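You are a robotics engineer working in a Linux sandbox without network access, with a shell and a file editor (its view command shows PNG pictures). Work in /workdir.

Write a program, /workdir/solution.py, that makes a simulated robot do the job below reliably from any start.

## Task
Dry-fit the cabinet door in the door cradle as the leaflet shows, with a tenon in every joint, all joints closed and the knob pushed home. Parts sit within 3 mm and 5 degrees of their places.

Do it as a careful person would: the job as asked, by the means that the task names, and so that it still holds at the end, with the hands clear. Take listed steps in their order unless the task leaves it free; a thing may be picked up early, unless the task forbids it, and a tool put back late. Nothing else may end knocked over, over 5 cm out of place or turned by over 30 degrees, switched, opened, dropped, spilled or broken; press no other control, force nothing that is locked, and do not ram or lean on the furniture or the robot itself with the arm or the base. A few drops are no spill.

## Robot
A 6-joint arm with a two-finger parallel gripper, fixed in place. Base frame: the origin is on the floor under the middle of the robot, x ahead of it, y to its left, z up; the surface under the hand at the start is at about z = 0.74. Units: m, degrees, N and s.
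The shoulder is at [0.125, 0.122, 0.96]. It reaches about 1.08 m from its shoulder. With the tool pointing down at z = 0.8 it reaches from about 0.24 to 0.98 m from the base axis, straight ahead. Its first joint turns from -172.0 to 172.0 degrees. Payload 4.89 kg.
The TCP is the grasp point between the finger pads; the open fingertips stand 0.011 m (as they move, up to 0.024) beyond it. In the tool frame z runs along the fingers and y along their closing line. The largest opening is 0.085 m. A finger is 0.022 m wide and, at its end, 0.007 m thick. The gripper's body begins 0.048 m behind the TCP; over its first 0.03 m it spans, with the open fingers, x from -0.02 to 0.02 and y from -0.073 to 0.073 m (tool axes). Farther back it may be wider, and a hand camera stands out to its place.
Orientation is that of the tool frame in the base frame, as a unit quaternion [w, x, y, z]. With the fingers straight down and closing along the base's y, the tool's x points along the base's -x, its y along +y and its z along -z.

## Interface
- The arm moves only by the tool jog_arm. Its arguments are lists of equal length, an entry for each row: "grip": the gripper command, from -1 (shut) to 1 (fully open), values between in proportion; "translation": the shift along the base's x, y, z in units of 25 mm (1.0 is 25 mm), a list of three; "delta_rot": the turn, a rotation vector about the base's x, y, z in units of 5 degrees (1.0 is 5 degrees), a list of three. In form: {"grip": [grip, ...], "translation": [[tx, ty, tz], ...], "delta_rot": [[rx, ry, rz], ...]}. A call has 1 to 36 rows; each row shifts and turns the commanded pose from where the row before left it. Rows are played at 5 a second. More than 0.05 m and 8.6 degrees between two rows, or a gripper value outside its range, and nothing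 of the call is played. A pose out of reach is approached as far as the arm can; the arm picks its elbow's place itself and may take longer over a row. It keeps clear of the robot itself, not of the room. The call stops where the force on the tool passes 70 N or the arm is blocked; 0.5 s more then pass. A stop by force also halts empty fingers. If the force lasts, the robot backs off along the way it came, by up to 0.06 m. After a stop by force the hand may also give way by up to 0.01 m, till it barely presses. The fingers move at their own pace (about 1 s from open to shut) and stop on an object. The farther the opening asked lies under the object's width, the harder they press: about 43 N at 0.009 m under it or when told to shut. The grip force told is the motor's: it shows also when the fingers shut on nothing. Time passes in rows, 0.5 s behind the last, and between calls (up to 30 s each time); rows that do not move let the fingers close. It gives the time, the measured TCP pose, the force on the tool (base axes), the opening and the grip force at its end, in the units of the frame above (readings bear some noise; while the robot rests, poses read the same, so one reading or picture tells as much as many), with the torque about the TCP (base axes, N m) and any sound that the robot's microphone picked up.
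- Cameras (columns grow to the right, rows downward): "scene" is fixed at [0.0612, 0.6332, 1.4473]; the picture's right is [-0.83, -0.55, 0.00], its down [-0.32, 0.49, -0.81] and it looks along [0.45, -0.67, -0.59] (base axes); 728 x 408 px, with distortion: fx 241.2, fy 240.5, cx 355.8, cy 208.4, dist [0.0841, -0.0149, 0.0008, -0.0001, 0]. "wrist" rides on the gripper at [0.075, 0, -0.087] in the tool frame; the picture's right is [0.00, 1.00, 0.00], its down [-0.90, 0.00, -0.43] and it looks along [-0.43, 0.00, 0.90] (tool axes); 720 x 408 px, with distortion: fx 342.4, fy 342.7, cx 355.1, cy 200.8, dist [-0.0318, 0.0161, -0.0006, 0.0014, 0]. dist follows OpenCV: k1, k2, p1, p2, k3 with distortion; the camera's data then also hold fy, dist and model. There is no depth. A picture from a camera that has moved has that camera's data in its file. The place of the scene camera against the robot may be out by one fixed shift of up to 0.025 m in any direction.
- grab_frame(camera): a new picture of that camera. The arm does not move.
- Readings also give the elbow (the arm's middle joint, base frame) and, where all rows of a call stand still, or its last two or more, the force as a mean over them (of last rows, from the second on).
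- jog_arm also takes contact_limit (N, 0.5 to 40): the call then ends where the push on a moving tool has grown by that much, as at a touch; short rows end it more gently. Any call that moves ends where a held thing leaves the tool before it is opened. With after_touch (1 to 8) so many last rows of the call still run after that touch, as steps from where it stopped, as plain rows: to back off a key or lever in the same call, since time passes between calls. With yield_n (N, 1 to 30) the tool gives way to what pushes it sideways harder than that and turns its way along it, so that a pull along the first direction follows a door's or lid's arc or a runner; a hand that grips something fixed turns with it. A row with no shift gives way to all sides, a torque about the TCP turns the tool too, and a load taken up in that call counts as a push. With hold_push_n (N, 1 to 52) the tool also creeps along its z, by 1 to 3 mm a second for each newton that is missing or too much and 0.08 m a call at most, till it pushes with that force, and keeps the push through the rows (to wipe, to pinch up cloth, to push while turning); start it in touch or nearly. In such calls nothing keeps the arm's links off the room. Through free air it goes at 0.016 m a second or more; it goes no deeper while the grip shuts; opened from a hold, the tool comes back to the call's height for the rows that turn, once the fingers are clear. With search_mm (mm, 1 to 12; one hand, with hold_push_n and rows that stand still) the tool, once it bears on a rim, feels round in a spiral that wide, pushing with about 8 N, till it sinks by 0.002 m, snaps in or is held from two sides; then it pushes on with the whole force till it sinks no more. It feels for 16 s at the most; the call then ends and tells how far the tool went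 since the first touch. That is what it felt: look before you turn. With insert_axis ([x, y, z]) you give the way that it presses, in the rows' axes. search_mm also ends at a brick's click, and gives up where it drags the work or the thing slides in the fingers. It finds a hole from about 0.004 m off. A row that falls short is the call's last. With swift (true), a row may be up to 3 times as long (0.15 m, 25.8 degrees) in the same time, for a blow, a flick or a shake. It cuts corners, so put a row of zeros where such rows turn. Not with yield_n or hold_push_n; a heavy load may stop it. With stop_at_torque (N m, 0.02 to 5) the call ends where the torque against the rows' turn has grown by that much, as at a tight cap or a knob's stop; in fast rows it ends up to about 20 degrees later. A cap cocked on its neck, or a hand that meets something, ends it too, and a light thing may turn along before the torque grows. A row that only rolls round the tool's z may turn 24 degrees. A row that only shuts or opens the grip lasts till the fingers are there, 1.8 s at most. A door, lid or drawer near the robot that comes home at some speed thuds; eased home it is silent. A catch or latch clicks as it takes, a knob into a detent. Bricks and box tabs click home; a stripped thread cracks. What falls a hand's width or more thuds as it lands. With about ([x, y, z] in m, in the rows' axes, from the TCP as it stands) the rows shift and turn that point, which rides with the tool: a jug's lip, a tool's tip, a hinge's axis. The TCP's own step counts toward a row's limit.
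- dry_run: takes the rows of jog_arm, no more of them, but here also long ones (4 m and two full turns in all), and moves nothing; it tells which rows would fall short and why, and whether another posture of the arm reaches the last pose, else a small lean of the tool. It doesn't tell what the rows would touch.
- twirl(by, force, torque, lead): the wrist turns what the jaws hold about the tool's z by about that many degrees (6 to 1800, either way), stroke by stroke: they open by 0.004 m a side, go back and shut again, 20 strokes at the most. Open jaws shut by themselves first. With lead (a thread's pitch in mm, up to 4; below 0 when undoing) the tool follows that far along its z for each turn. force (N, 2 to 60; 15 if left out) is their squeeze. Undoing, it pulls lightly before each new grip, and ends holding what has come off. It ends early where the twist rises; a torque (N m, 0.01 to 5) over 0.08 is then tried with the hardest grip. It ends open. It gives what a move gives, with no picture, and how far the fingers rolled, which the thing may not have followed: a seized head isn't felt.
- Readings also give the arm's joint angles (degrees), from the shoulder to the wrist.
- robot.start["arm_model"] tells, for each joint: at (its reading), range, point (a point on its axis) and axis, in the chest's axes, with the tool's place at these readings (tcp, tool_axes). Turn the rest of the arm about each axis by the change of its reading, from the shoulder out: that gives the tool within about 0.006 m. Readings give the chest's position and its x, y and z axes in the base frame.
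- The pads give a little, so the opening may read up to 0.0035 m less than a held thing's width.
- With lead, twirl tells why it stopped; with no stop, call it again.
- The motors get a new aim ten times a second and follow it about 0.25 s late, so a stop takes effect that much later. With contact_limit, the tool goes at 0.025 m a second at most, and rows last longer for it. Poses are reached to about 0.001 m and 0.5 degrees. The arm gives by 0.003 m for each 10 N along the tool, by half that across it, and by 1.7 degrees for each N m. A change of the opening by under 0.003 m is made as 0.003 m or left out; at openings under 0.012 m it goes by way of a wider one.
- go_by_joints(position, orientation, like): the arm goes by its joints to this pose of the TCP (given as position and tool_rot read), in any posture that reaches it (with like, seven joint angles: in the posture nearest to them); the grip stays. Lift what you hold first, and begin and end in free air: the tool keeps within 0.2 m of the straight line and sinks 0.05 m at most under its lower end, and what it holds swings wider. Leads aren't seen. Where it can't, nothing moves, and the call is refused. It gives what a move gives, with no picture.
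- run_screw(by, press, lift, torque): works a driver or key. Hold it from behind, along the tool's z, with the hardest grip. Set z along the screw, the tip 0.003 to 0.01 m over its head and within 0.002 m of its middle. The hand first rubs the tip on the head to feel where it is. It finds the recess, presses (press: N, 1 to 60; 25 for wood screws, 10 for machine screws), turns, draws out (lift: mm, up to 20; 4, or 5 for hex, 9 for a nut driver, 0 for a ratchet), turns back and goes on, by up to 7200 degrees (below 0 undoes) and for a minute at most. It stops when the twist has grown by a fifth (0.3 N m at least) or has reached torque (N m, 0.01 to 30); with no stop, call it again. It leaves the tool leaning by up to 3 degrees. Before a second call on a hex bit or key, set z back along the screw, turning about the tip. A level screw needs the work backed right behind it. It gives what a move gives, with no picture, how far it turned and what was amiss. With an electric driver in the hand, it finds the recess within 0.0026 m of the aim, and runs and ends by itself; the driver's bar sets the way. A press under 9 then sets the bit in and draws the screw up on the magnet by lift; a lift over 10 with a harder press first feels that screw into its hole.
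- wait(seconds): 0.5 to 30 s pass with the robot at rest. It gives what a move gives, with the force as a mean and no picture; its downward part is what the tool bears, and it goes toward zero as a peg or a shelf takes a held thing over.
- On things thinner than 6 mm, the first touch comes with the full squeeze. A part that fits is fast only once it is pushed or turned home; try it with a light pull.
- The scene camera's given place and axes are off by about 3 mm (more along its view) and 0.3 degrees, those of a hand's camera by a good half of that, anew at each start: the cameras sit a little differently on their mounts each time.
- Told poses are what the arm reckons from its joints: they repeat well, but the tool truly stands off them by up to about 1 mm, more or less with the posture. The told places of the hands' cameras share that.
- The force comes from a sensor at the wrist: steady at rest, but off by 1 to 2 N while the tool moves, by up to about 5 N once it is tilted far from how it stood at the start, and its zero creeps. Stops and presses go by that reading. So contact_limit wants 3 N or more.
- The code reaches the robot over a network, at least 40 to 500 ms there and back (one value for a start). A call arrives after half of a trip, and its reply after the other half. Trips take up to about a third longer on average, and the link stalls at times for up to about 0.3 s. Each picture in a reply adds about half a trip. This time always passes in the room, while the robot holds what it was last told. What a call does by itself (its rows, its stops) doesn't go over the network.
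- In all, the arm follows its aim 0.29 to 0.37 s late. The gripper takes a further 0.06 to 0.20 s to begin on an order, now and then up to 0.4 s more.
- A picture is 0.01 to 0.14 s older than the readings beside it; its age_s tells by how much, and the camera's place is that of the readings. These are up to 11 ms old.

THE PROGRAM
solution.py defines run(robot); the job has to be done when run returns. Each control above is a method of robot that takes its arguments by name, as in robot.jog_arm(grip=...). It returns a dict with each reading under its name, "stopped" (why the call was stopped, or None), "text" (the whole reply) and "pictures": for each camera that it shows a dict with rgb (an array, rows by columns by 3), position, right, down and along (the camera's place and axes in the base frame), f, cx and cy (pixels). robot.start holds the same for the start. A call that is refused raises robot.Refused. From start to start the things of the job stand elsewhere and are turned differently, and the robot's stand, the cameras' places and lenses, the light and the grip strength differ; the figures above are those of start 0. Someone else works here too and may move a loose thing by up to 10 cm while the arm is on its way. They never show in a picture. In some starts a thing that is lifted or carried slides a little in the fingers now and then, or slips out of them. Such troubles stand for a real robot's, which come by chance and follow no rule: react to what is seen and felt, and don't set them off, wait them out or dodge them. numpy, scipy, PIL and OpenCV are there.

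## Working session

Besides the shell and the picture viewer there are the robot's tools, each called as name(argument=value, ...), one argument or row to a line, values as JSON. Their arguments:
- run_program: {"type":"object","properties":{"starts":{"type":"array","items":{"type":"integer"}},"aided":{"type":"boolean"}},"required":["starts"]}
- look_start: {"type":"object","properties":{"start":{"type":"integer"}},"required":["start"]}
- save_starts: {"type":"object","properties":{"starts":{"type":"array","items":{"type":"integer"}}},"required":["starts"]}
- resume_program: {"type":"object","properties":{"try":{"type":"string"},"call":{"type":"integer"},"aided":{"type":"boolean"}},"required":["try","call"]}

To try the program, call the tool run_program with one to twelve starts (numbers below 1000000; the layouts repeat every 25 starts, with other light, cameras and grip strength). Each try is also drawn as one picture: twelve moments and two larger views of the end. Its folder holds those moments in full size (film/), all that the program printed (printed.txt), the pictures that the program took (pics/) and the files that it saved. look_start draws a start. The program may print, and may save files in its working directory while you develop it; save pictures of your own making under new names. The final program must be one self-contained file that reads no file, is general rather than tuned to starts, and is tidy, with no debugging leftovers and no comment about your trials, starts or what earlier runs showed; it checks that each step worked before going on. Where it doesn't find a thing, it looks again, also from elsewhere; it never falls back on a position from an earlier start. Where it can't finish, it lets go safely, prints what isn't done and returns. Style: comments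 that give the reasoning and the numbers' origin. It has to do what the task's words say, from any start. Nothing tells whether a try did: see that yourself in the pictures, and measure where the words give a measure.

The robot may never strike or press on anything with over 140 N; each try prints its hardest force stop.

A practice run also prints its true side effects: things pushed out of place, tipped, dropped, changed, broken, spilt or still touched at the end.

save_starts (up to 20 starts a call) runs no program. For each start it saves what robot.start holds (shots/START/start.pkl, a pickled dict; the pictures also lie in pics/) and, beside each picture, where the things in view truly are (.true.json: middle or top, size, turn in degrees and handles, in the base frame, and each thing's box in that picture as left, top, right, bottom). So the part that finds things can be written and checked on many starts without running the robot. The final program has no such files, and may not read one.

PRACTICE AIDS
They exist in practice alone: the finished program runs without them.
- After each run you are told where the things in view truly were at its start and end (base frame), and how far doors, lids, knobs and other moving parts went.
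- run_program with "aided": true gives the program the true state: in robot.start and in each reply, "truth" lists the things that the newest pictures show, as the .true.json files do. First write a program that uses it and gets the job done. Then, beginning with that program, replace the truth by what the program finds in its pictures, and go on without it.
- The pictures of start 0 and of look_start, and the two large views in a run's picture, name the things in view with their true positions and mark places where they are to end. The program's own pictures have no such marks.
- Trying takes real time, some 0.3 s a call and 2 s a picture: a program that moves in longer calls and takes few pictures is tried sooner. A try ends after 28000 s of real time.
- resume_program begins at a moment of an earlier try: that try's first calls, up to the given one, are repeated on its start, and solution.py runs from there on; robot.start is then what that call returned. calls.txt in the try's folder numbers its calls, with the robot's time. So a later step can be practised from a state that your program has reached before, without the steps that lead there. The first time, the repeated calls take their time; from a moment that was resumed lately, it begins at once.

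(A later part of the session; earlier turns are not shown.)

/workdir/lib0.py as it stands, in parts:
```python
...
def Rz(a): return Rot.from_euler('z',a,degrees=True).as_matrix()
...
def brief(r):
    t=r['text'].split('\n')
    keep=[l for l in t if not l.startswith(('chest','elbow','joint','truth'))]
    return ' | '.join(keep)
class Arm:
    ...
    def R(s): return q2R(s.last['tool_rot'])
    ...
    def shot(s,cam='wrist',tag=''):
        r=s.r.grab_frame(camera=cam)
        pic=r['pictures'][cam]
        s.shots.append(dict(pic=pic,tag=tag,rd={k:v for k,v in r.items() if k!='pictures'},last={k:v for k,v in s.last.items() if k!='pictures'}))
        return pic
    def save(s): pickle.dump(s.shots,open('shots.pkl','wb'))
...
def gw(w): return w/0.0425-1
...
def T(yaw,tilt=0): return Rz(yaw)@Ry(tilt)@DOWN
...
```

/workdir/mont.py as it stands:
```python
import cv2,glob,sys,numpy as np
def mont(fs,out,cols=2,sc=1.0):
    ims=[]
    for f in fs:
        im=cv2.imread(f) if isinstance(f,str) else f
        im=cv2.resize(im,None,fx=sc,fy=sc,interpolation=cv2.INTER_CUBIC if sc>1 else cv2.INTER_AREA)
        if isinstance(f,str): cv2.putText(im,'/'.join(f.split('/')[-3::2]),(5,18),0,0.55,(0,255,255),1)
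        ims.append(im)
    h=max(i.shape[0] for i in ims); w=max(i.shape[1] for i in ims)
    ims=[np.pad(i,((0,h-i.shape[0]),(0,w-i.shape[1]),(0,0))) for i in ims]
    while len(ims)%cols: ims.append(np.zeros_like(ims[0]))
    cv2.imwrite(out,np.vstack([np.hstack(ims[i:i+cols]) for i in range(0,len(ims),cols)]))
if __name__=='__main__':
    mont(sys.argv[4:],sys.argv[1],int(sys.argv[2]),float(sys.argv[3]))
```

```bash
cd /workdir; sed -e 's/| tool_rot[^|]*//; s/| wrist_force[^|]*//; s/time_s: //; s/position: //; s/| finger_force.*//; s/grip_width: //' runs/006_start0/printed.txt | head -44 | cut -c1-230; python3 mont.py /tmp/m0.png 3 0.72 $(ls runs/006_start0/pics/*wrist.png | tail -n +2)
```

```text
err [ 0.1 -0.8  0.7] [ 0.04 -0.48 -0.  ] 9.4 | [0.817, -0.0896, 0.8257] | mean force: [0.09, 0.45, 0.39] | ft_torque: [-0.04, -0.01, 0.01] | 0.0453 
err [ 0.6  0.5 -0.3] [ 0.22  0.26 -0.  ] 11.0 | [0.8175, -0.0883, 0.8247] | mean force: [0.16, -0.02, 0.35] | ft_torque: [-0.03, 0.0, 0.02] | 0.0453 
err [-0.3  0.3 -0.1] [-0.32 -0.03 -0.  ] 12.7 | [0.8166, -0.0885, 0.8249] | mean force: [0.26, 0.02, 0.26] | ft_torque: [0.0, 0.02, 0.01] | 0.0453 
rel [0, 0, -0.04] 15.4 | [0.8168, -0.0887, 0.785] | mean force: [0.13, 0.25, 0.17] | ft_torque: [-0.06, 0.01, 0.02] | 0.0453 
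grip 17.7 | [0.8168, -0.0887, 0.7851] | mean force: [0.05, 0.21, 0.51] | ft_torque: [-0.06, 0.01, 0.01] | 0.0201 
rel [0, 0, 0.04] 19.9 | [0.8161, -0.0885, 0.8248] | mean force: [0.19, 0.11, -1.68] | ft_torque: [-0.03, 0.05, -0.01] | 0.0201 
err [-0.3 -0.4 -0.2] [ 0.41 -0.08  0.16] 24.5 | [0.7095, -0.1003, 0.9498] | ft_torque: [-0.05, 0.03, 0.0] | 0.0201 
err [-0.1  0.1 -0.4] [-0.32 -0.16 -0.16] 26.7 | [0.7097, -0.0998, 0.8246] | mean force: [0.57, -0.18, -1.76] | ft_torque: [-0.02, 0.0, 0.02] | 0.0201 
err [0.2 0.  0.3] [ 0.24  0.24 -0.16] 28.4 | [0.71, -0.0999, 0.8253] | mean force: [-0.06, 0.08, -1.31] | ft_torque: [-0.01, -0.03, 0.0] | 0.0201 
err [ 0.1  0.  -0.1] [-0.24 -0.08  0.08] 30.1 | [0.7099, -0.0999, 0.8249] | mean force: [-0.07, 0.06, -1.24] | ft_torque: [-0.02, 0.01, 0.0] | 0.0201 
rel [0, 0, -0.032] 33.4 | [0.7104, -0.1003, 0.7973] | mean force: [-0.94, -0.44, 5.36] | ft_torque: [-0.02, 0.0, -0.04] | 0.0201 
rel [0, 0, 0] 35.1 | [0.7104, -0.1003, 0.7973] | mean force: [-0.15, 0.45, 0.02] | ft_torque: [-0.08, 0.0, -0.02] | 0.0201 
grip 37.6 | [0.7104, -0.1003, 0.7973] | mean force: [-0.16, 0.27, 0.13] | ft_torque: [-0.03, -0.01, 0.0] | 0.0405 
rel [0, 0, 0.05] 39.4 | [0.7102, -0.1002, 0.8474] | mean force: [-0.24, 0.4, 0.07] | ft_torque: [0.01, -0.03, -0.01] | 0.0405 
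err [-0.5 -0.4 -0. ] [-0.13 -0.19 -0.04] 51.1 | [0.7055, -0.3584, 0.841] | mean force: [-0.03, 0.38, 0.33] | ft_torque: [-0.12, 0.01, 0.02] | 0.0303 
err [0.6 0.1 0.1] [ 0.29  0.21 -0.04] 52.8 | [0.7066, -0.3579, 0.8411] | mean force: [-0.18, 0.23, 0.17] | ft_torque: [-0.06, -0.03, 0.01] | 0.0303 
err [-0.1 -0.3  0.4] [-0.13 -0.19  0.38] 54.5 | [0.7059, -0.3583, 0.8414] | mean force: [0.07, 0.37, 0.05] | ft_torque: [-0.1, 0.0, 0.01] | 0.0303 
rel [0, 0, -0.04] 57.3 | [0.7056, -0.3583, 0.8007] | mean force: [0.05, 0.01, 0.38] | ft_torque: [0.03, -0.01, 0.01] | 0.03 
grip 59.6 | [0.7056, -0.3583, 0.8008] | mean force: [-0.09, 0.05, 0.53] | ft_torque: [0.0, -0.03, 0.02] | 0.0081 
rel [0, 0, 0.04] 61.8 | [0.7055, -0.3581, 0.8411] | mean force: [-0.37, 0.32, -0.1] | ft_torque: [-0.05, -0.04, -0.01] | 0.0081 
err [ 0.5  0.2 -0.3] [-0.08  0.41 -0.  ] 66.5 | [0.7103, -0.0997, 0.8997] | ft_torque: [-0.04, -0.05, 0.01] | 0.0081 
err [-0.2 -0.4  0.1] [ 0.16  0.   -0.  ] 68.4 | [0.7096, -0.1003, 0.8501] | mean force: [0.2, -0.01, 0.15] | ft_torque: [-0.05, 0.02, 0.02] | 0.0081 
err [-0.3 -0.4  0.2] [ 0.16  0.   -0.  ] 70.1 | [0.7095, -0.1003, 0.8502] | mean force: [-0.02, 0.16, 0.47] | ft_torque: [-0.02, 0.0, 0.02] | 0.0081 
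err [0.5 0.4 0.1] [-0.16 -0.32 -0.  ] 71.7 | [0.7103, -0.0995, 0.8501] | mean force: [-0.15, 0.18, 0.49] | ft_torque: [-0.05, -0.02, 0.01] | 0.0081 
rel [0, 0, -0.004] 74.0 | [0.71, -0.0991, 0.846] | mean force: [-0.15, 0.3, 0.38] | ft_torque: [-0.02, -0.04, 0.01] | 0.0081 
rel [0, 0, -0.004] 75.8 | [0.7101, -0.0994, 0.8423] | mean force: [-0.13, -0.44, 0.73] | ft_torque: [-0.04, -0.04, 0.01] | 0.0081 
rel [0, 0, -0.004] 77.7 | [0.71, -0.0994, 0.8382] | mean force: [-0.14, 0.31, 0.49] | ft_torque: [-0.06, -0.03, 0.01] | 0.0081 
rel [0, 0, -0.004] 79.6 | [0.71, -0.0996, 0.8344] | mean force: [-0.1, 0.26, 0.57] | ft_torque: [-0.06, -0.02, 0.02] | 0.0081 
rel [0, 0, -0.004] 81.4 | [0.7101, -0.0994, 0.8297] | mean force: [0.15, 0.43, 0.37] | ft_torque: [-0.08, 0.01, 0.02] | 0.0081 
rel [0, 0, -0.004] 83.2 | [0.7104, -0.0994, 0.8259] | mean force: [-0.06, 0.27, 0.53] | ft_torque: [-0.06, -0.01, 0.02] | 0.0081 
rel [0, 0, -0.004] 85.1 | [0.7105, -0.0995, 0.8254] | mean force: [-1.44, 0.85, 6.99] | ft_torque: [-0.06, 0.05, 0.01] | 0.0081 
grip 88.0 | [0.7106, -0.0995, 0.8255] | mean force: [-0.13, 0.36, 0.64] | ft_torque: [-0.06, -0.04, 0.01] | 0.0297 
rel [0, 0, 0.04] 89.9 | [0.7101, -0.099, 0.8622] | mean force: [-0.29, 0.37, -0.1] | ft_torque: [-0.02, 0.0, 0.01] | 0.0297 
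err [-0.5 -0.1 -0.2] [-0.02  0.11 -0.01] 100.7 | [0.5504, 0.352, 0.8778] | mean force: [0.14, 0.01, 0.42] | ft_torque: [0.01, 0.02, 0.01] | 0.0447 
err [-0.1  0.3 -0.4] [-0.18 -0.27 -0.01] 102.5 | [0.5508, 0.3524, 0.8776] | mean force: [-0.1, 0.13, 0.33] | ft_torque: [-0.02, -0.04, 0.02] | 0.0447 
err [0.3 0.2 0.8] [ 0.25 -0.07 -0.01] 104.1 | [0.5512, 0.3523, 0.8788] | mean force: [-0.24, 0.27, 0.14] | ft_torque: [-0.02, -0.05, 0.0] | 0.0447 
rel [0, 0, -0.04] 106.8 | [0.551, 0.3522, 0.8391] | mean force: [-0.03, 0.23, 0.24] | ft_torque: [0.0, -0.03, 0.01] | 0.0447 
grip 109.2 | [0.5511, 0.3521, 0.8392] | mean force: [-0.06, 0.05, 0.38] | ft_torque: [-0.06, -0.02, 0.02] | 0.0201 
rel [0, 0, 0.04] 111.5 | [0.5509, 0.3523, 0.8787] | mean force: [-0.19, 0.41, -0.39] | ft_torque: [-0.09, -0.02, 0.0] | 0.0201 
err [ 0.9 -0.6 -0.4] [-0.   -0.32  0.  ] 117.7 | [0.7107, -0.1005, 0.9996] | ft_torque: [-0.12, -0.06, 0.01] | 0.0201 
err [-0.3 -0.3 -0.1] [0.08 0.24 0.  ] 119.5 | [0.7095, -0.1002, 0.9199] | mean force: [0.5, -0.04, -0.5] | ft_torque: [-0.01, -0.03, 0.01] | 0.0201 
err [-0.3 -0.3  0. ] [0.08 0.24 0.  ] 121.1 | [0.7095, -0.1002, 0.92] | mean force: [0.05, 0.02, -0.13] | ft_torque: [-0.02, 0.0, 0.02] | 0.0201 
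err [0.7 0.7 0. ] [-0.41 -0.08  0.  ] 122.7 | [0.7105, -0.0992, 0.92] | mean force: [-0.1, 0.01, -0.24] | ft_torque: [-0.01, -0.03, 0.0] | 0.0201 
rel [0, 0, -0.004] 125.1 | [0.7105, -0.0995, 0.9167] | mean force: [-0.06, 0.09, -0.1] | ft_torque: [-0.02, -0.03, 0.02] | 0.0201 
```

View /tmp/m0.png

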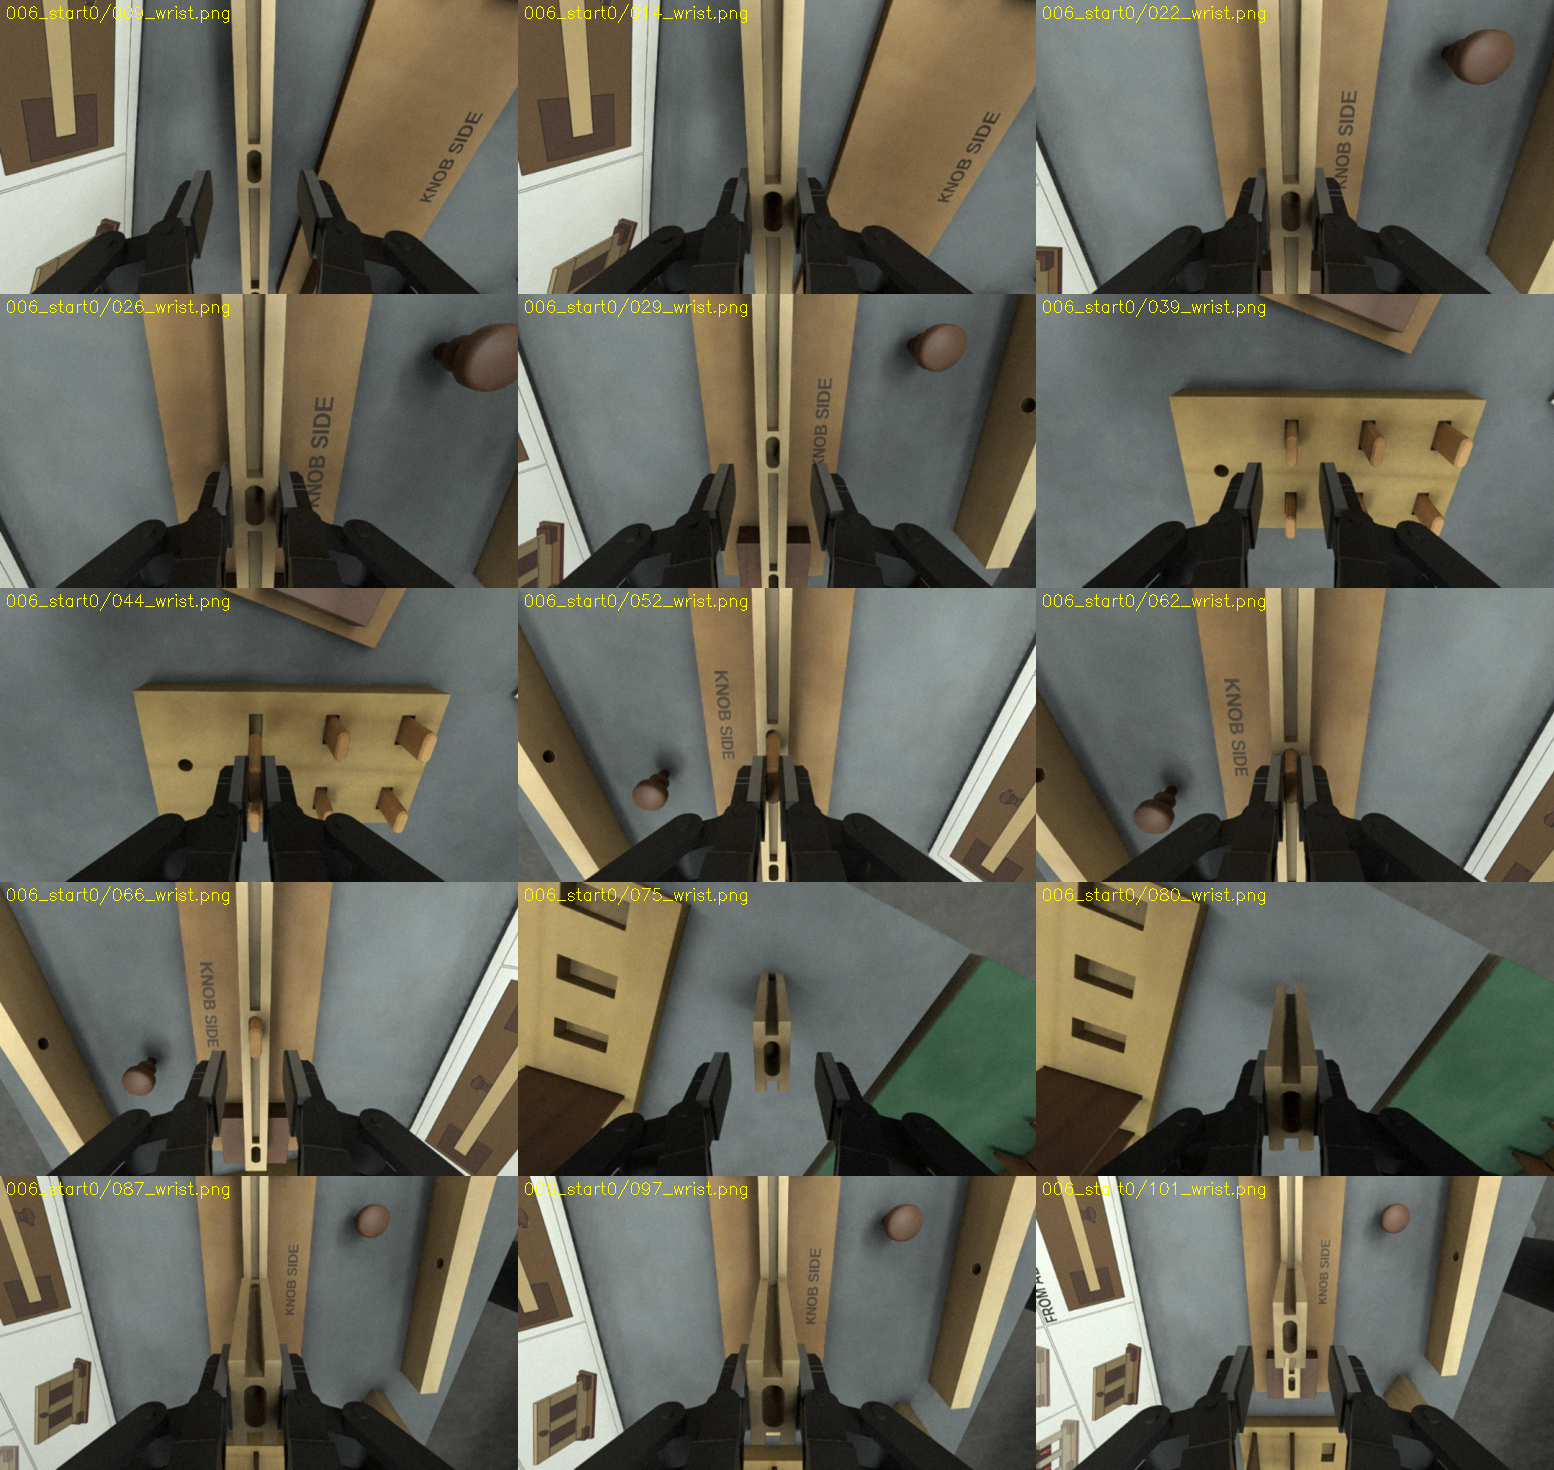

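```bash
cd /workdir; cat > main.py <<'E'
def run(robot):
    a=Arm(robot); a.verbose=False
    print({k:type(v) for k,v in robot.start.items()})
    cp=a.p; cR=a.R
    def rows(ts,rs=None,tag='',**kw):
        nonlocal cp,cR
        rs=rs or [[0,0,0]]*len(ts)
        r=a.last=robot.jog_arm(grip=[1]*len(ts),translation=[list(np.array(t)/25) for t in ts],delta_rot=[list(np.array(t)/5) for t in rs],**kw)
        for t,q in zip(ts,rs): cp=cp+np.array(t)/1000; cR=Rot.from_rotvec(q,degrees=True).as_matrix()@cR
        print(tag,np.round((a.p-cp)*1000,1),np.round(Rot.from_matrix(a.R@cR.T).as_rotvec(degrees=True),2),r['time_s'],list(r.get('pictures',{})))
    Z=[0,0,0]
    rows([[20,5,0]]*6+[Z],[[0,0,7.5]]*6+[Z],'go')
    rows([Z]*6+[Z],[[0,0,7.5]]*6+[Z],'turn')
    for k in range(2): rows([Z]*3,tag='still')
    for k in range(3):
        rows([[0,0,-10]]*3+[Z],tag='down'); rows([[0,0,10]]*3+[Z],tag='up')
    for k in range(6): rows([[0.3,0,0],Z],tag='x+.3')
    for k in range(6): rows([[-0.3,0,0],Z],tag='x-.3')
    for k in range(6): rows([[0,0.3,0],Z],tag='y+.3')
    for k in range(6): rows([[0,-0.3,0],Z],tag='y-.3')
    for k in range(5): rows([[0,0,-1],Z],tag='z-1')
    for k in range(5): rows([Z,Z],[[0.15,0,0],Z],tag='rx')
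    for k in range(5): rows([Z,Z],[[0,0.15,0],Z],tag='ry')
    for k in range(4): rows([[0,0,-1]]*5,tag='z-5 cl',contact_limit=5)
E
cat lib0.py main.py > solution.py
```

```text
(no output)
```

run_program(
  starts=[0],
)

```text
start 0: the program ran to its end; ended at 84 s after 53 calls; force stops 0; side effects: none; picture: runs/007_start0/film.png
truly, at the start (base frame, m): plain door stile middle [0.817, -0.089, 0.762], turned 100.0 degrees; bored door stile middle [0.524, -0.125, 0.762], turned 96.0 degrees; door end rail middle [0.55, 0.08, 0.795], turned 67.0 degrees; beech tenon middle [0.706, -0.358, 0.772], turned -71.0 degrees; beech tenon middle [0.779, -0.401, 0.772], turned -71.0 degrees; twin-grooved rail middle [0.551, 0.352, 0.795], turned -156.0 degrees; beech tenon middle [0.727, -0.419, 0.772], turned -71.0 degrees; door end rail middle [0.893, 0.206, 0.795], turned -136.0 degrees; beech tenon middle [0.758, -0.34, 0.772], turned -71.0 degrees; walnut door panel middle [0.71, 0.2, 0.81], turned -90.0 degrees; walnut door panel middle [0.77, 0.2, 0.81], turned -90.0 degrees; walnut door knob middle [0.607, -0.161, 0.76], turned 156.0 degrees; tenon block middle [0.74, -0.38, 0.752], turned -71.0 degrees; rail stand middle [0.65, 0.2, 0.752], turned -90.0 degrees; cabinet door leaflet middle [1.001, -0.071, 0.873], turned -94.0 degrees
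truly, at the end (base frame, m): plain door stile middle [0.817, -0.089, 0.762], turned 100.0 degrees; bored door stile middle [0.524, -0.125, 0.762], turned 96.0 degrees; door end rail middle [0.55, 0.08, 0.795], turned 67.0 degrees; twin-grooved rail middle [0.551, 0.352, 0.795], turned -156.0 degrees; door end rail middle [0.893, 0.206, 0.795], turned -136.0 degrees; walnut door panel middle [0.71, 0.2, 0.81], turned -90.0 degrees; walnut door panel middle [0.77, 0.2, 0.81], turned -90.0 degrees; walnut door knob middle [0.607, -0.161, 0.76], turned 156.0 degrees; cabinet door leaflet middle [1.001, -0.071, 0.873], turned -94.0 degrees; tenon block middle [0.74, -0.38, 0.752], turned -71.0 degrees; rail stand middle [0.65, 0.2, 0.752], turned -90.0 degrees
4 -0.08  0.16] 4.7 []
still [-0.2 -0.3  0.3] [ 0.24 -0.08  0.  ] 6.4 []
still [-0.2 -0.3  0.4] [ 0.08 -0.08  0.  ] 8.0 []
down [-0.5 -0.4 -0.3] [0.16 0.   0.  ] 9.8 []
up [-0.3 -0.4  0.4] [ 0.08 -0.08  0.  ] 11.7 []
down [-0.4 -0.3  0.3] [0.16 0.   0.  ] 13.5 []
up [-0.3 -0.3  0.7] [ 0.08 -0.08  0.  ] 15.4 []
down [-0.4 -0.2 -0.1] [0.16 0.   0.  ] 17.3 []
up [-0.3 -0.3  0.3] [ 0.08 -0.08  0.  ] 19.2 []
x+.3 [-0.6 -0.3  0.2] [ 0.24 -0.08  0.  ] 20.6 []
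x+.3 [-0.1  0.3  0.1] [ 0.08 -0.08  0.  ] 22.1 []
x+.3 [-0.4  0.3  0.1] [ 0.24 -0.08  0.  ] 23.5 []
x+.3 [-0.7  0.3  0.1] [ 0.24 -0.08  0.  ] 24.9 []
x+.3 [-0.5 -0.8  0.1] [ 0.24 -0.08  0.  ] 26.4 []
x+.3 [ 0.  -0.1  0.2] [ 0.08 -0.08  0.  ] 27.9 []
x-.3 [ 0.3 -0.1  0.2] [ 0.24 -0.08  0.  ] 29.4 []
x-.3 [-0.2 -0.8  0.1] [ 0.24 -0.08  0.  ] 30.8 []
x-.3 [ 0.1 -0.8  0.1] [ 0.08 -0.08  0.  ] 32.2 []
x-.3 [0.  0.4 0.5] [ 0.08 -0.08  0.  ] 33.7 []
x-.3 [0.3 0.4 0.4] [ 0.24 -0.08  0.  ] 35.2 []
x-.3 [-0.4 -0.3  0.1] [ 0.24 -0.08  0.  ] 36.6 []
y+.3 [-0.4 -0.6  0.1] [ 0.08 -0.08  0.  ] 38.0 []
y+.3 [-0.1  0.2  0.1] [ 0.08 -0.08  0.  ] 39.4 []
y+.3 [-0.2 -0.1  0.1] [ 0.24 -0.08  0.  ] 40.9 []
y+.3 [-0.2 -0.4  0.1] [ 0.24 -0.08  0.  ] 42.2 []
y+.3 [-0.4 -0.1  0.4] [ 0.08 -0.08  0.  ] 43.7 []
y+.3 [-0.4 -0.4  0.4] [ 0.24 -0.08  0.  ] 45.2 []
y-.3 [-0.4 -0.1  0.4] [ 0.24 -0.08  0.  ] 46.6 []
y-.3 [-0.4  0.2  0.4] [ 0.08 -0.08  0.  ] 48.0 []
y-.3 [-0.2 -0.3  0.2] [ 0.24 -0.08  0.  ] 49.5 []
y-.3 [-0.2 -0.   0.2] [ 0.08 -0.08  0.  ] 51.0 []
y-.3 [-0.2  0.3  0.2] [ 0.08 -0.08  0.  ] 52.5 []
y-.3 [-0.2  0.6  0.2] [ 0.08 -0.08  0.  ] 54.0 []
z-1 [ 0.6 -0.4  0.4] [ 0.08 -0.08  0.  ] 55.5 []
z-1 [ 0.5 -0.1  0.4] [ 0.24 -0.08  0.  ] 56.9 []
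z-1 [ 0.5 -0.3  0.2] [ 0.24 -0.08  0.  ] 58.3 []
z-1 [ 0.6 -0.3  0.4] [ 0.24 -0.08  0.  ] 59.7 []
z-1 [0.2 0.5 0.4] [ 0.24 -0.08  0.  ] 61.2 []
rx [0.2 0.4 0.4] [ 0.09 -0.08 -0.  ] 62.6 []
rx [0.2 0.4 0.4] [-0.06 -0.08 -0.  ] 64.0 []
rx [0.2 0.4 0.4] [-0.21 -0.08 -0.  ] 65.5 []
rx [0.3 0.3 0.4] [0.05 0.16 0.  ] 67.0 []
rx [0.2 0.3 0.4] [-0.1   0.16  0.  ] 68.4 []
ry [0.3 0.3 0.4] [-0.1   0.01  0.  ] 69.9 []
ry [0.3 0.3 0.4] [-0.1  -0.14  0.  ] 71.3 []
ry [0.2 0.3 0.4] [-0.1  -0.29  0.  ] 72.8 []
ry [0.3 0.2 0.4] [ 0.22 -0.11  0.  ] 74.3 []
ry [-0.8 -0.1  0.5] [-0.02  0.14  0.01] 75.7 []
z-5 cl [-0.4 -0.3  0.3] [-0.02  0.14  0.01] 77.8 []
z-5 cl [-0.5 -0.2 -0.1] [-0.02  0.14  0.01] 79.9 []
z-5 cl [-0.8 -0.3  0. ] [-0.02  0.14  0.01] 81.9 []
z-5 cl [-0.5 -0.1 -0.4] [-0.02  0.14  0.01] 83.9 []
```

```bash
cd /workdir; cat runs/007_start0/printed.txt | cut -c1-900
```

```text
{'stopped': <class 'NoneType'>, 'text': <class 'str'>, 'time_s': <class 'float'>, 'position': <class 'list'>, 'tool_rot': <class 'list'>, 'wrist_force': <class 'list'>, 'ft_torque': <class 'list'>, 'grip_width': <class 'float'>, 'finger_force': <class 'float'>, 'joint angles': <class 'list'>, 'elbow': <class 'list'>, 'chest position': <class 'list'>, 'chest axes': <class 'list'>, 'pictures': <class 'dict'>, 'arm_model': <class 'dict'>}
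go [-0.1 -0.1  0.1] [ 0.02  0.26 -0.23] 2.3 []
turn [-0.1 -0.3  0.3] [ 0.24 -0.08  0.16] 4.7 []
still [-0.2 -0.3  0.3] [ 0.24 -0.08  0.  ] 6.4 []
still [-0.2 -0.3  0.4] [ 0.08 -0.08  0.  ] 8.0 []
down [-0.5 -0.4 -0.3] [0.16 0.   0.  ] 9.8 []
up [-0.3 -0.4  0.4] [ 0.08 -0.08  0.  ] 11.7 []
down [-0.4 -0.3  0.3] [0.16 0.   0.  ] 13.5 []
up [-0.3 -0.3  0.7] [ 0.08 -0.08  0.  ] 15.4 []
down [-0.4 -0.2 -0.1] [0.16 0.   0.  ] 17.3 []
up [-0.3 -0.3  0.3] [ 0.08 -0.08  0.  ] 19.2 []
x+.3 [-0.6 -0.3  0.2] [ 0.24 -0.08  0.  ] 20.6 []
x+.3 [-0.1  0.3  0.1] [ 0.08 -0.08  0.  ] 22.1 []
x+.3 [-0.4  0.3  0.1] [ 0.24 -0.08  0.  ] 23.5 []
x+.3 [-0.7  0.3  0.1] [ 0.24 -0.08  0.  ] 24.9 []
x+.3 [-0.5 -0.8  0.1] [ 0.24 -0.08  0.  ] 26.4 []
x+.3 [ 0.  -0.1  0.2] [ 0.08 -0.08  0.  ] 27.9 []
x-.3 [ 0.3 -0.1  0.2] [ 0.24 -0.08  0.  ] 29.4 []
x-.3 [-0.2 -0.8  0.1] [ 0.24 -0.08  0.  ] 30.8 []
x-.3 [ 0.1 -0.8  0.1] [ 0.08 -0.08  0.  ] 32.2 []
x-.3 [0.  0.4 0.5] [ 0.08 -0.08  0.  ] 33.7 []
x-.3 [0.3 0.4 0.4] [ 0.24 -0.08  0.  ] 35.2 []
x-.3 [-0.4 -0.3  0.1] [ 0.24 -0.08  0.  ] 36.6 []
y+.3 [-0.4 -0.6  0.1] [ 0.08 -0.08  0.  ] 38.0 []
y+.3 [-0.1  0.2  0.1] [ 0.08 -0.08  0.  ] 39.4 []
y+.3 [-0.2 -0.1  0.1] [ 0.24 -0.08  0.  ] 40.9 []
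y+.3 [-0.2 -0.4  0.1] [ 0.24 -0.08  0.  ] 42.2 []
y+.3 [-0.4 -0.1  0.4] [ 0.08 -0.08  0.  ] 43.7 []
y+.3 [-0.4 -0.4  0.4] [ 0.24 -0.08  0.  ] 45.2 []
y-.3 [-0.4 -0.1  0.4] [ 0.24 -0.08  0.  ] 46.6 []
y-.3 [-0.4  0.2  0.4] [ 0.08 -0.08  0.  ] 48.0 []
y-.3 [-0.2 -0.3  0.2] [ 0.24 -0.08  0.  ] 49.5 []
y-.3 [-0.2 -0.   0.2] [ 0.08 -0.08  0.  ] 51.0 []
y-.3 [-0.2  0.3  0.2] [ 0.08 -0.08  0.  ] 52.5 []
y-.3 [-0.2  0.6  0.2] [ 0.08 -0.08  0.  ] 54.0 []
z-1 [ 0.6 -0.4  0.4] [ 0.08 -0.08  0.  ] 55.5 []
z-1 [ 0.5 -0.1  0.4] [ 0.24 -0.08  0.  ] 56.9 []
z-1 [ 0.5 -0.3  0.2] [ 0.24 -0.08  0.  ] 58.3 []
z-1 [ 0.6 -0.3  0.4] [ 0.24 -0.08  0.  ] 59.7 []
z-1 [0.2 0.5 0.4] [ 0.24 -0.08  0.  ] 61.2 []
rx [0.2 0.4 0.4] [ 0.09 -0.08 -0.  ] 62.6 []
rx [0.2 0.4 0.4] [-0.06 -0.08 -0.  ] 64.0 []
rx [0.2 0.4 0.4] [-0.21 -0.08 -0.  ] 65.5 []
rx [0.3 0.3 0.4] [0.05 0.16 0.  ] 67.0 []
rx [0.2 0.3 0.4] [-0.1   0.16  0.  ] 68.4 []
ry [0.3 0.3 0.4] [-0.1   0.01  0.  ] 69.9 []
ry [0.3 0.3 0.4] [-0.1  -0.14  0.  ] 71.3 []
ry [0.2 0.3 0.4] [-0.1  -0.29  0.  ] 72.8 []
ry [0.3 0.2 0.4] [ 0.22 -0.11  0.  ] 74.3 []
ry [-0.8 -0.1  0.5] [-0.02  0.14  0.01] 75.7 []
z-5 cl [-0.4 -0.3  0.3] [-0.02  0.14  0.01] 77.8 []
z-5 cl [-0.5 -0.2 -0.1] [-0.02  0.14  0.01] 79.9 []
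z-5 cl [-0.8 -0.3  0. ] [-0.02  0.14  0.01] 81.9 []
z-5 cl [-0.5 -0.1 -0.4] [-0.02  0.14  0.01] 83.9 []
```

```bash
cd /workdir; cat > lib1.py <<'E'
class A2:
    def __init__(s,robot):
        s.r=robot; s.last=robot.start; s.g=1.0 if s.last['grip_width']>0.08 else gw(s.last['grip_width']) if s.last['finger_force']<5 else -1; s.shots=[]; s.cp=s.p; s.cR=s.R
    p=Arm.p; R=Arm.R; shot=Arm.shot; save=Arm.save
    def go(s,p=None,R=None,w=None,step=0.04,hold=1,**kw):
        p=s.cp if p is None else np.array(p,float); R=s.cR if R is None else R
        if w is not None: s.g=gw(w)
        d=p-s.cp; rv=Rot.from_matrix(R@s.cR.T).as_rotvec(degrees=True)
        n=int(max(1,np.ceil(np.linalg.norm(d)/step),np.ceil(np.linalg.norm(rv)/7)))
        s.last=s.r.jog_arm(grip=[s.g]*(n+hold),translation=[list(d/n/0.025)]*n+[[0,0,0]]*hold,delta_rot=[list(rv/n/5)]*n+[[0,0,0]]*hold,**kw)
        s.cp,s.cR=p,R
        if s.last['stopped'] or 'out of reach' in s.last['text'] or 'contact' in s.last['text']: s.cp,s.cR=s.p,s.R; print('STOP',s.last['stopped'],brief(s.last))
    def pr(s,t): print(t,np.round(s.p*1000,1),np.round((s.p-s.cp)*1000,1),s.last.get('mean force',s.last['wrist_force']),s.last['ft_torque'],s.last['grip_width'],s.last['finger_force'],[l for l in s.last['text'].split('\n') if 'sound' in l or 'hear' in l])
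    def pick(a,p,yaw,w,zs=1.0):
        a.go([*a.cp[:2],max(zs,a.cp[2])]); a.go([p[0],p[1],zs],T(yaw),w); a.go([p[0],p[1],p[2]+0.03]); a.go(p,step=0.01)
        off=a.p-np.array(p); a.go(w=0,hold=2); a.go([p[0],p[1],zs]); return off
    def place(a,p,yaw,drop,w,zs=1.0,shots=False):
        a.go([p[0],p[1],zs],T(yaw)); a.go([p[0],p[1],p[2]+drop+0.004])
        a.go([p[0],p[1],p[2]+drop+0.002]); a.pr('aim')
        if shots: a.shot(tag='over')
        a.go([p[0],p[1],p[2]-0.002],step=0.006,contact_limit=4); a.pr('down %.1f'%((a.p[2]-p[2])*1000))
        if shots: a.shot(tag='in')
        a.go(w=w,hold=2); a.go([p[0],p[1],p[2]+0.05])
        if shots: a.shot(tag='after')
E
cat > main.py <<'E'
def run(robot):
    a=A2(robot)
    X,Y=0.7099,-0.1
    a.pick([0.8169,-0.0888,0.785],100.14,0.045); a.place([X,Y,0.797],90,0.022,0.04)
    B=np.array([0.74,-0.38]); u=Rz(-71)[:2,0]; v=Rz(-71)[:2,1]
    ten=[(0.706,-0.358),(0.758,-0.34),(0.810,-0.322),(0.727,-0.419),(0.779,-0.401),(0.831,-0.383)]
    for k in range(3):
        a.pick([*ten[k],0.801],-71,0.03,zs=0.9); a.place([X,Y+(k-1)*0.127,0.8255],-90,0.0205,0.03,zs=0.9)
    a.pick([0.5509,0.3521,0.838],23.55,0.045); a.place([X,Y,0.895],90,0.0195,0.04)
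    a.pick([0.54955,0.0803,0.838],66.5,0.045); a.place([X,Y-0.127,0.895],90,0.0195,0.04,zs=1.04)
    a.pick([0.893,0.206,0.838],44,0.045); a.place([X,Y+0.127,0.895],90,0.0195,0.04,zs=1.04)
    for k in (0,1):
        a.pick([0.71+0.06*k,0.2,0.862],90,0.03,zs=1.06); a.shot(tag='held'); a.place([X,Y+(k-.5)*0.127,0.903],90,0.118,0.03,zs=1.06,shots=True)
    for k in range(3):
        a.go([*a.cp[:2],1.0]); a.go(R=T(0)); a.pick([*ten[k+3],0.801],-71,0.03,zs=1.0); a.place([X,Y+(k-1)*0.127,0.9355],-90,0.0205,0.03)
    a.go([X,Y,1.0]); a.go(R=T(0)); a.shot(tag='door')
    a.pick([0.524,-0.125,0.785],96,0.045,zs=1.03); a.shot(tag='held'); a.go(R=T(0)); a.go(R=T(-90));  a.place([X,Y,0.952],-90,0.0195,0.04,zs=1.03,shots=True)
    a.save()
E
cat lib0.py lib1.py main.py > solution.py
```

```text
(no output)
```

run_program(
  starts=[0],
  aided=true,
)

```text
start 0: the program ran to its end; ended at 374 s after 179 calls; force stops 0; side effects: none; picture: runs/008_start0/film.png
truly, at the start (base frame, m): plain door stile middle [0.817, -0.089, 0.762], turned 100.0 degrees; bored door stile middle [0.524, -0.125, 0.762], turned 96.0 degrees; door end rail middle [0.55, 0.08, 0.795], turned 67.0 degrees; beech tenon middle [0.706, -0.358, 0.772], turned -71.0 degrees; beech tenon middle [0.779, -0.401, 0.772], turned -71.0 degrees; twin-grooved rail middle [0.551, 0.352, 0.795], turned -156.0 degrees; beech tenon middle [0.727, -0.419, 0.772], turned -71.0 degrees; door end rail middle [0.893, 0.206, 0.795], turned -136.0 degrees; beech tenon middle [0.758, -0.34, 0.772], turned -71.0 degrees; walnut door panel middle [0.71, 0.2, 0.81], turned -90.0 degrees; walnut door panel middle [0.77, 0.2, 0.81], turned -90.0 degrees; walnut door knob middle [0.607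, -0.161, 0.76], turned 156.0 degrees; tenon block middle [0.74, -0.38, 0.752], turned -71.0 degrees; rail stand middle [0.65, 0.2, 0.752], turned -90.0 degrees; cabinet door leaflet middle [1.001, -0.071, 0.873], turned -94.0 degrees
truly, at the end (base frame, m): plain door stile middle [0.711, -0.1, 0.774], turned 90.0 degrees; bored door stile middle [0.71, -0.1, 0.929], turned -90.0 degrees; door end rail middle [0.71, -0.227, 0.852], turned 89.0 degrees; beech tenon middle [0.642, -0.23, 0.751], turned -90.0 degrees; twin-grooved rail middle [0.71, -0.1, 0.852], turned -90.0 degrees; door end rail middle [0.71, 0.027, 0.852], turned -90.0 degrees; beech tenon middle [0.641, -0.162, 0.744], turned 2.0 degrees; walnut door panel middle [0.71, -0.164, 0.851], turned -90.0 degrees; walnut door panel middle [0.71, -0.036, 0.851], turned -90.0 degrees; walnut door knob middle [0.607, -0.161, 0.76], turned 156.0 degrees; cabinet door leaflet middle [1.001, -0.071, 0.873], turned -94.0 degrees; tenon block middle [0.74, -0.38, 0.752], turned -71.0 degrees; rail stand middle [0.65, 0.2, 0.752], turned -90.0 degrees
 | position: [0.7108, -0.2276, 0.9358] | tool_rot: [0.002, 0.706, 0.708, 0.0] | wrist_force: [-0.2, 0.1, 1.3] | ft_torque: [-0.03, 0.0, 0.04] | grip_width: 0.0081 | finger_force: 43.0 | stopped in row 6: the force on the tool changed by as much as was asked; the commanded pose now lies on the row's line, as far along as the tool got
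down 0.3 [ 710.8 -227.6  935.8] [0. 0. 0.] [-0.2, 0.1, 1.3] [-0.03, 0.0, 0.04] 0.0081 43.0 []
aim [710.7 -99.8 957.9] [ 0.8  0.2 -0.1] [0.0, 0.2, 0.1] [-0.04, -0.01, 0.02] 0.0081 43.3 []
STOP stopped in row 6: the force on the tool changed by as much as was asked; the commanded pose now lies on the row's line, as far along as the tool got time_s: 297.4 | position: [0.7106, -0.0994, 0.9356] | tool_rot: [-0.002, 0.706, 0.708, -0.001] | wrist_force: [-0.1, 0.8, 1.1] | ft_torque: [-0.07, -0.01, 0.02] | grip_width: 0.0081 | finger_force: 42.6 | stopped in row 6: the force on the tool changed by as much as was asked; the commanded pose now lies on the row's line, as far along as the tool got
down 0.1 [710.6 -99.4 935.6] [0. 0. 0.] [-0.1, 0.8, 1.1] [-0.07, -0.01, 0.02] 0.0081 42.6 []
aim [710.   27.4 958.4] [0.1 0.4 0.4] [0.4, 0.5, 0.6] [-0.07, 0.05, 0.04] 0.0081 43.1 []
STOP stopped in row 6: the force on the tool changed by as much as was asked; the commanded pose now lies on the row's line, as far along as the tool got time_s: 329.3 | position: [0.71, 0.0277, 0.9355] | tool_rot: [0.001, 0.707, 0.707, -0.002] | wrist_force: [0.1, 0.7, 1.1] | ft_torque: [-0.07, 0.03, 0.03] | grip_width: 0.0081 | finger_force: 43.2 | stopped in row 6: the force on the tool changed by as much as was asked; the commanded pose now lies on the row's line, as far along as the tool got
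down 0.0 [710.   27.7 935.5] [0. 0. 0.] [0.1, 0.7, 1.1] [-0.07, 0.03, 0.03] 0.0081 43.2 []
aim [ 709.8 -100.9  973.4] [-0.1 -0.9 -0.1] [0.9, 0.5, -1.1] [-0.1, 0.12, 0.03] 0.0201 43.2 []
STOP stopped in row 2: the force on the tool changed by as much as was asked; the commanded pose now lies on the row's line, as far along as the tool got time_s: 369.9 | position: [0.7102, -0.1006, 0.9716] | tool_rot: [-0.001, 0.707, 0.708, 0.001] | wrist_force: [0.5, 0.6, 0.9] | ft_torque: [-0.06, 0.04, 0.01] | grip_width: 0.0201 | finger_force: 42.7 | stopped in row 2: the force on the tool changed by as much as was asked; the commanded pose now lies on the row's line, as far along as the tool got
down 19.6 [ 710.2 -100.6  971.6] [0. 0. 0.] [0.5, 0.6, 0.9] [-0.06, 0.04, 0.01] 0.0201 42.7 []
```

```bash
cd /workdir; grep -v ^STOP runs/008_start0/printed.txt | head -18| cut -c1-200; grep STOP runs/008_start0/printed.txt | grep -v 'changed by as much'; python3 mont.py /tmp/m0.png 3 0.72 $(ls runs/008_start0/pics/*wrist.png | tail -n +2 | head -5) $(ls runs/008_start0/pics/*wrist.png | tail -n 5) runs/008_start0/film/11*; cat -n runs/008_start0/calls.txt | sed -n '88,112p' | tr '\n' ' '
```

```text
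aim [708.5 -99.2 820.6] [-1.4  0.8 -0.4] [-0.2, 0.0, -1.0] [-0.01, -0.05, 0.02] 0.0201 42.3 []
down 22.2 [708.7 -99.2 819.2] [0. 0. 0.] [0.2, 0.0, 1.0] [0.07, 0.03, 0.03] 0.0201 42.4 []
aim [ 710.2 -229.5  862.6] [ 0.3 -2.5 14.6] [-2.8, 2.5, 30.9] [0.03, 0.1, 0.03] 0.0081 42.8 []
down 28.3 [ 709.9 -228.8  853.8] [0. 0. 0.] [-0.2, 0.3, 0.5] [-0.06, -0.05, 0.01] 0.0081 42.4 []
aim [ 710.1 -100.5  862.7] [ 0.2 -0.5 14.7] [-4.5, 0.8, 30.1] [-0.08, 0.18, 0.02] 0.0081 42.4 []
down 32.0 [ 709.  -100.2  857.5] [0. 0. 0.] [-0.2, 0.1, 0.0] [-0.02, -0.04, -0.01] 0.0081 42.7 []
aim [710.2  27.4 848.9] [0.3 0.4 0.9] [-0.2, 0.6, 0.8] [-0.09, -0.04, 0.02] 0.0081 42.5 []
down 0.8 [710.4  27.5 826.3] [0. 0. 0.] [0.1, 0.2, 0.6] [-0.02, 0.0, 0.03] 0.0081 43.3 []
aim [ 709.8 -101.   916.3] [-0.1 -1.  -0.2] [0.1, 0.1, -0.3] [-0.04, 0.0, 0.01] 0.0201 42.6 []
down 0.4 [ 709.8 -101.   895.4] [0. 0. 0.] [0.1, 0.5, 1.1] [-0.06, 0.01, 0.02] 0.0201 42.8 []
aim [ 709.1 -226.3  915.6] [-0.8  0.7 -0.9] [0.0, 0.3, -0.2] [-0.05, -0.01, 0.02] 0.0201 42.7 []
down -0.3 [ 709.5 -226.4  894.7] [0. 0. 0.] [-0.2, 0.3, 1.0] [0.0, -0.02, 0.03] 0.0201 42.8 []
aim [710.9  26.9 916.3] [ 1.  -0.1 -0.2] [-0.1, 0.2, 0.0] [-0.04, -0.03, 0.02] 0.0201 42.5 []
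down 0.0 [709.9  27.4 895. ] [0. 0. 0.] [0.9, 0.4, 1.1] [-0.08, -0.03, 0.03] 0.0201 42.8 []
aim [ 709.7 -163.9 1022.8] [-0.2 -0.4 -0.2] [-0.3, 0.6, 0.3] [-0.08, -0.06, 0.01] 0.006 40.8 []
down -0.1 [ 710.6 -164.2  902.9] [ 0.7 -0.7  1.9] [-0.4, 0.8, 3.9] [-0.05, 0.03, 0.03] 0.006 41.2 []
aim [ 709.8  -36.5 1022.9] [-0.1  0.  -0.1] [0.1, 0.4, 0.4] [-0.04, 0.02, 0.02] 0.006 41.6 []
down 0.3 [710.2 -36.8 903.3] [0. 0. 0.] [-0.3, 0.8, 0.7] [-0.1, -0.04, 0.02] 0.006 41.4 []
    88	88 185.6 s jog_arm     89	89 187.8 s jog_arm     90	90 190.0 s jog_arm     91	91 190.3 s grab_frame     92	92 193.7 s jog_arm     93	93 195.2 s jog_arm     94	94 196.7 s jog_arm     95	95 197.1 s grab_frame     96	96 203.3 s jog_arm     97	97 203.7 s grab_frame     98	98 205.9 s jog_arm     99	99 207.5 s jog_arm    100	100 207.8 s grab_frame    101	101 209.8 s jog_arm    102	102 213.2 s jog_arm    103	103 215.4 s jog_arm    104	104 217.4 s jog_arm    105	105 219.7 s jog_arm    106	106 221.9 s jog_arm    107	107 222.3 s grab_frame    108	108 225.1 s jog_arm    109	109 226.6 s jog_arm    110	110 228.0 s jog_arm    111	111 228.3 s grab_frame    112	112 234.7 s jog_arm 
```

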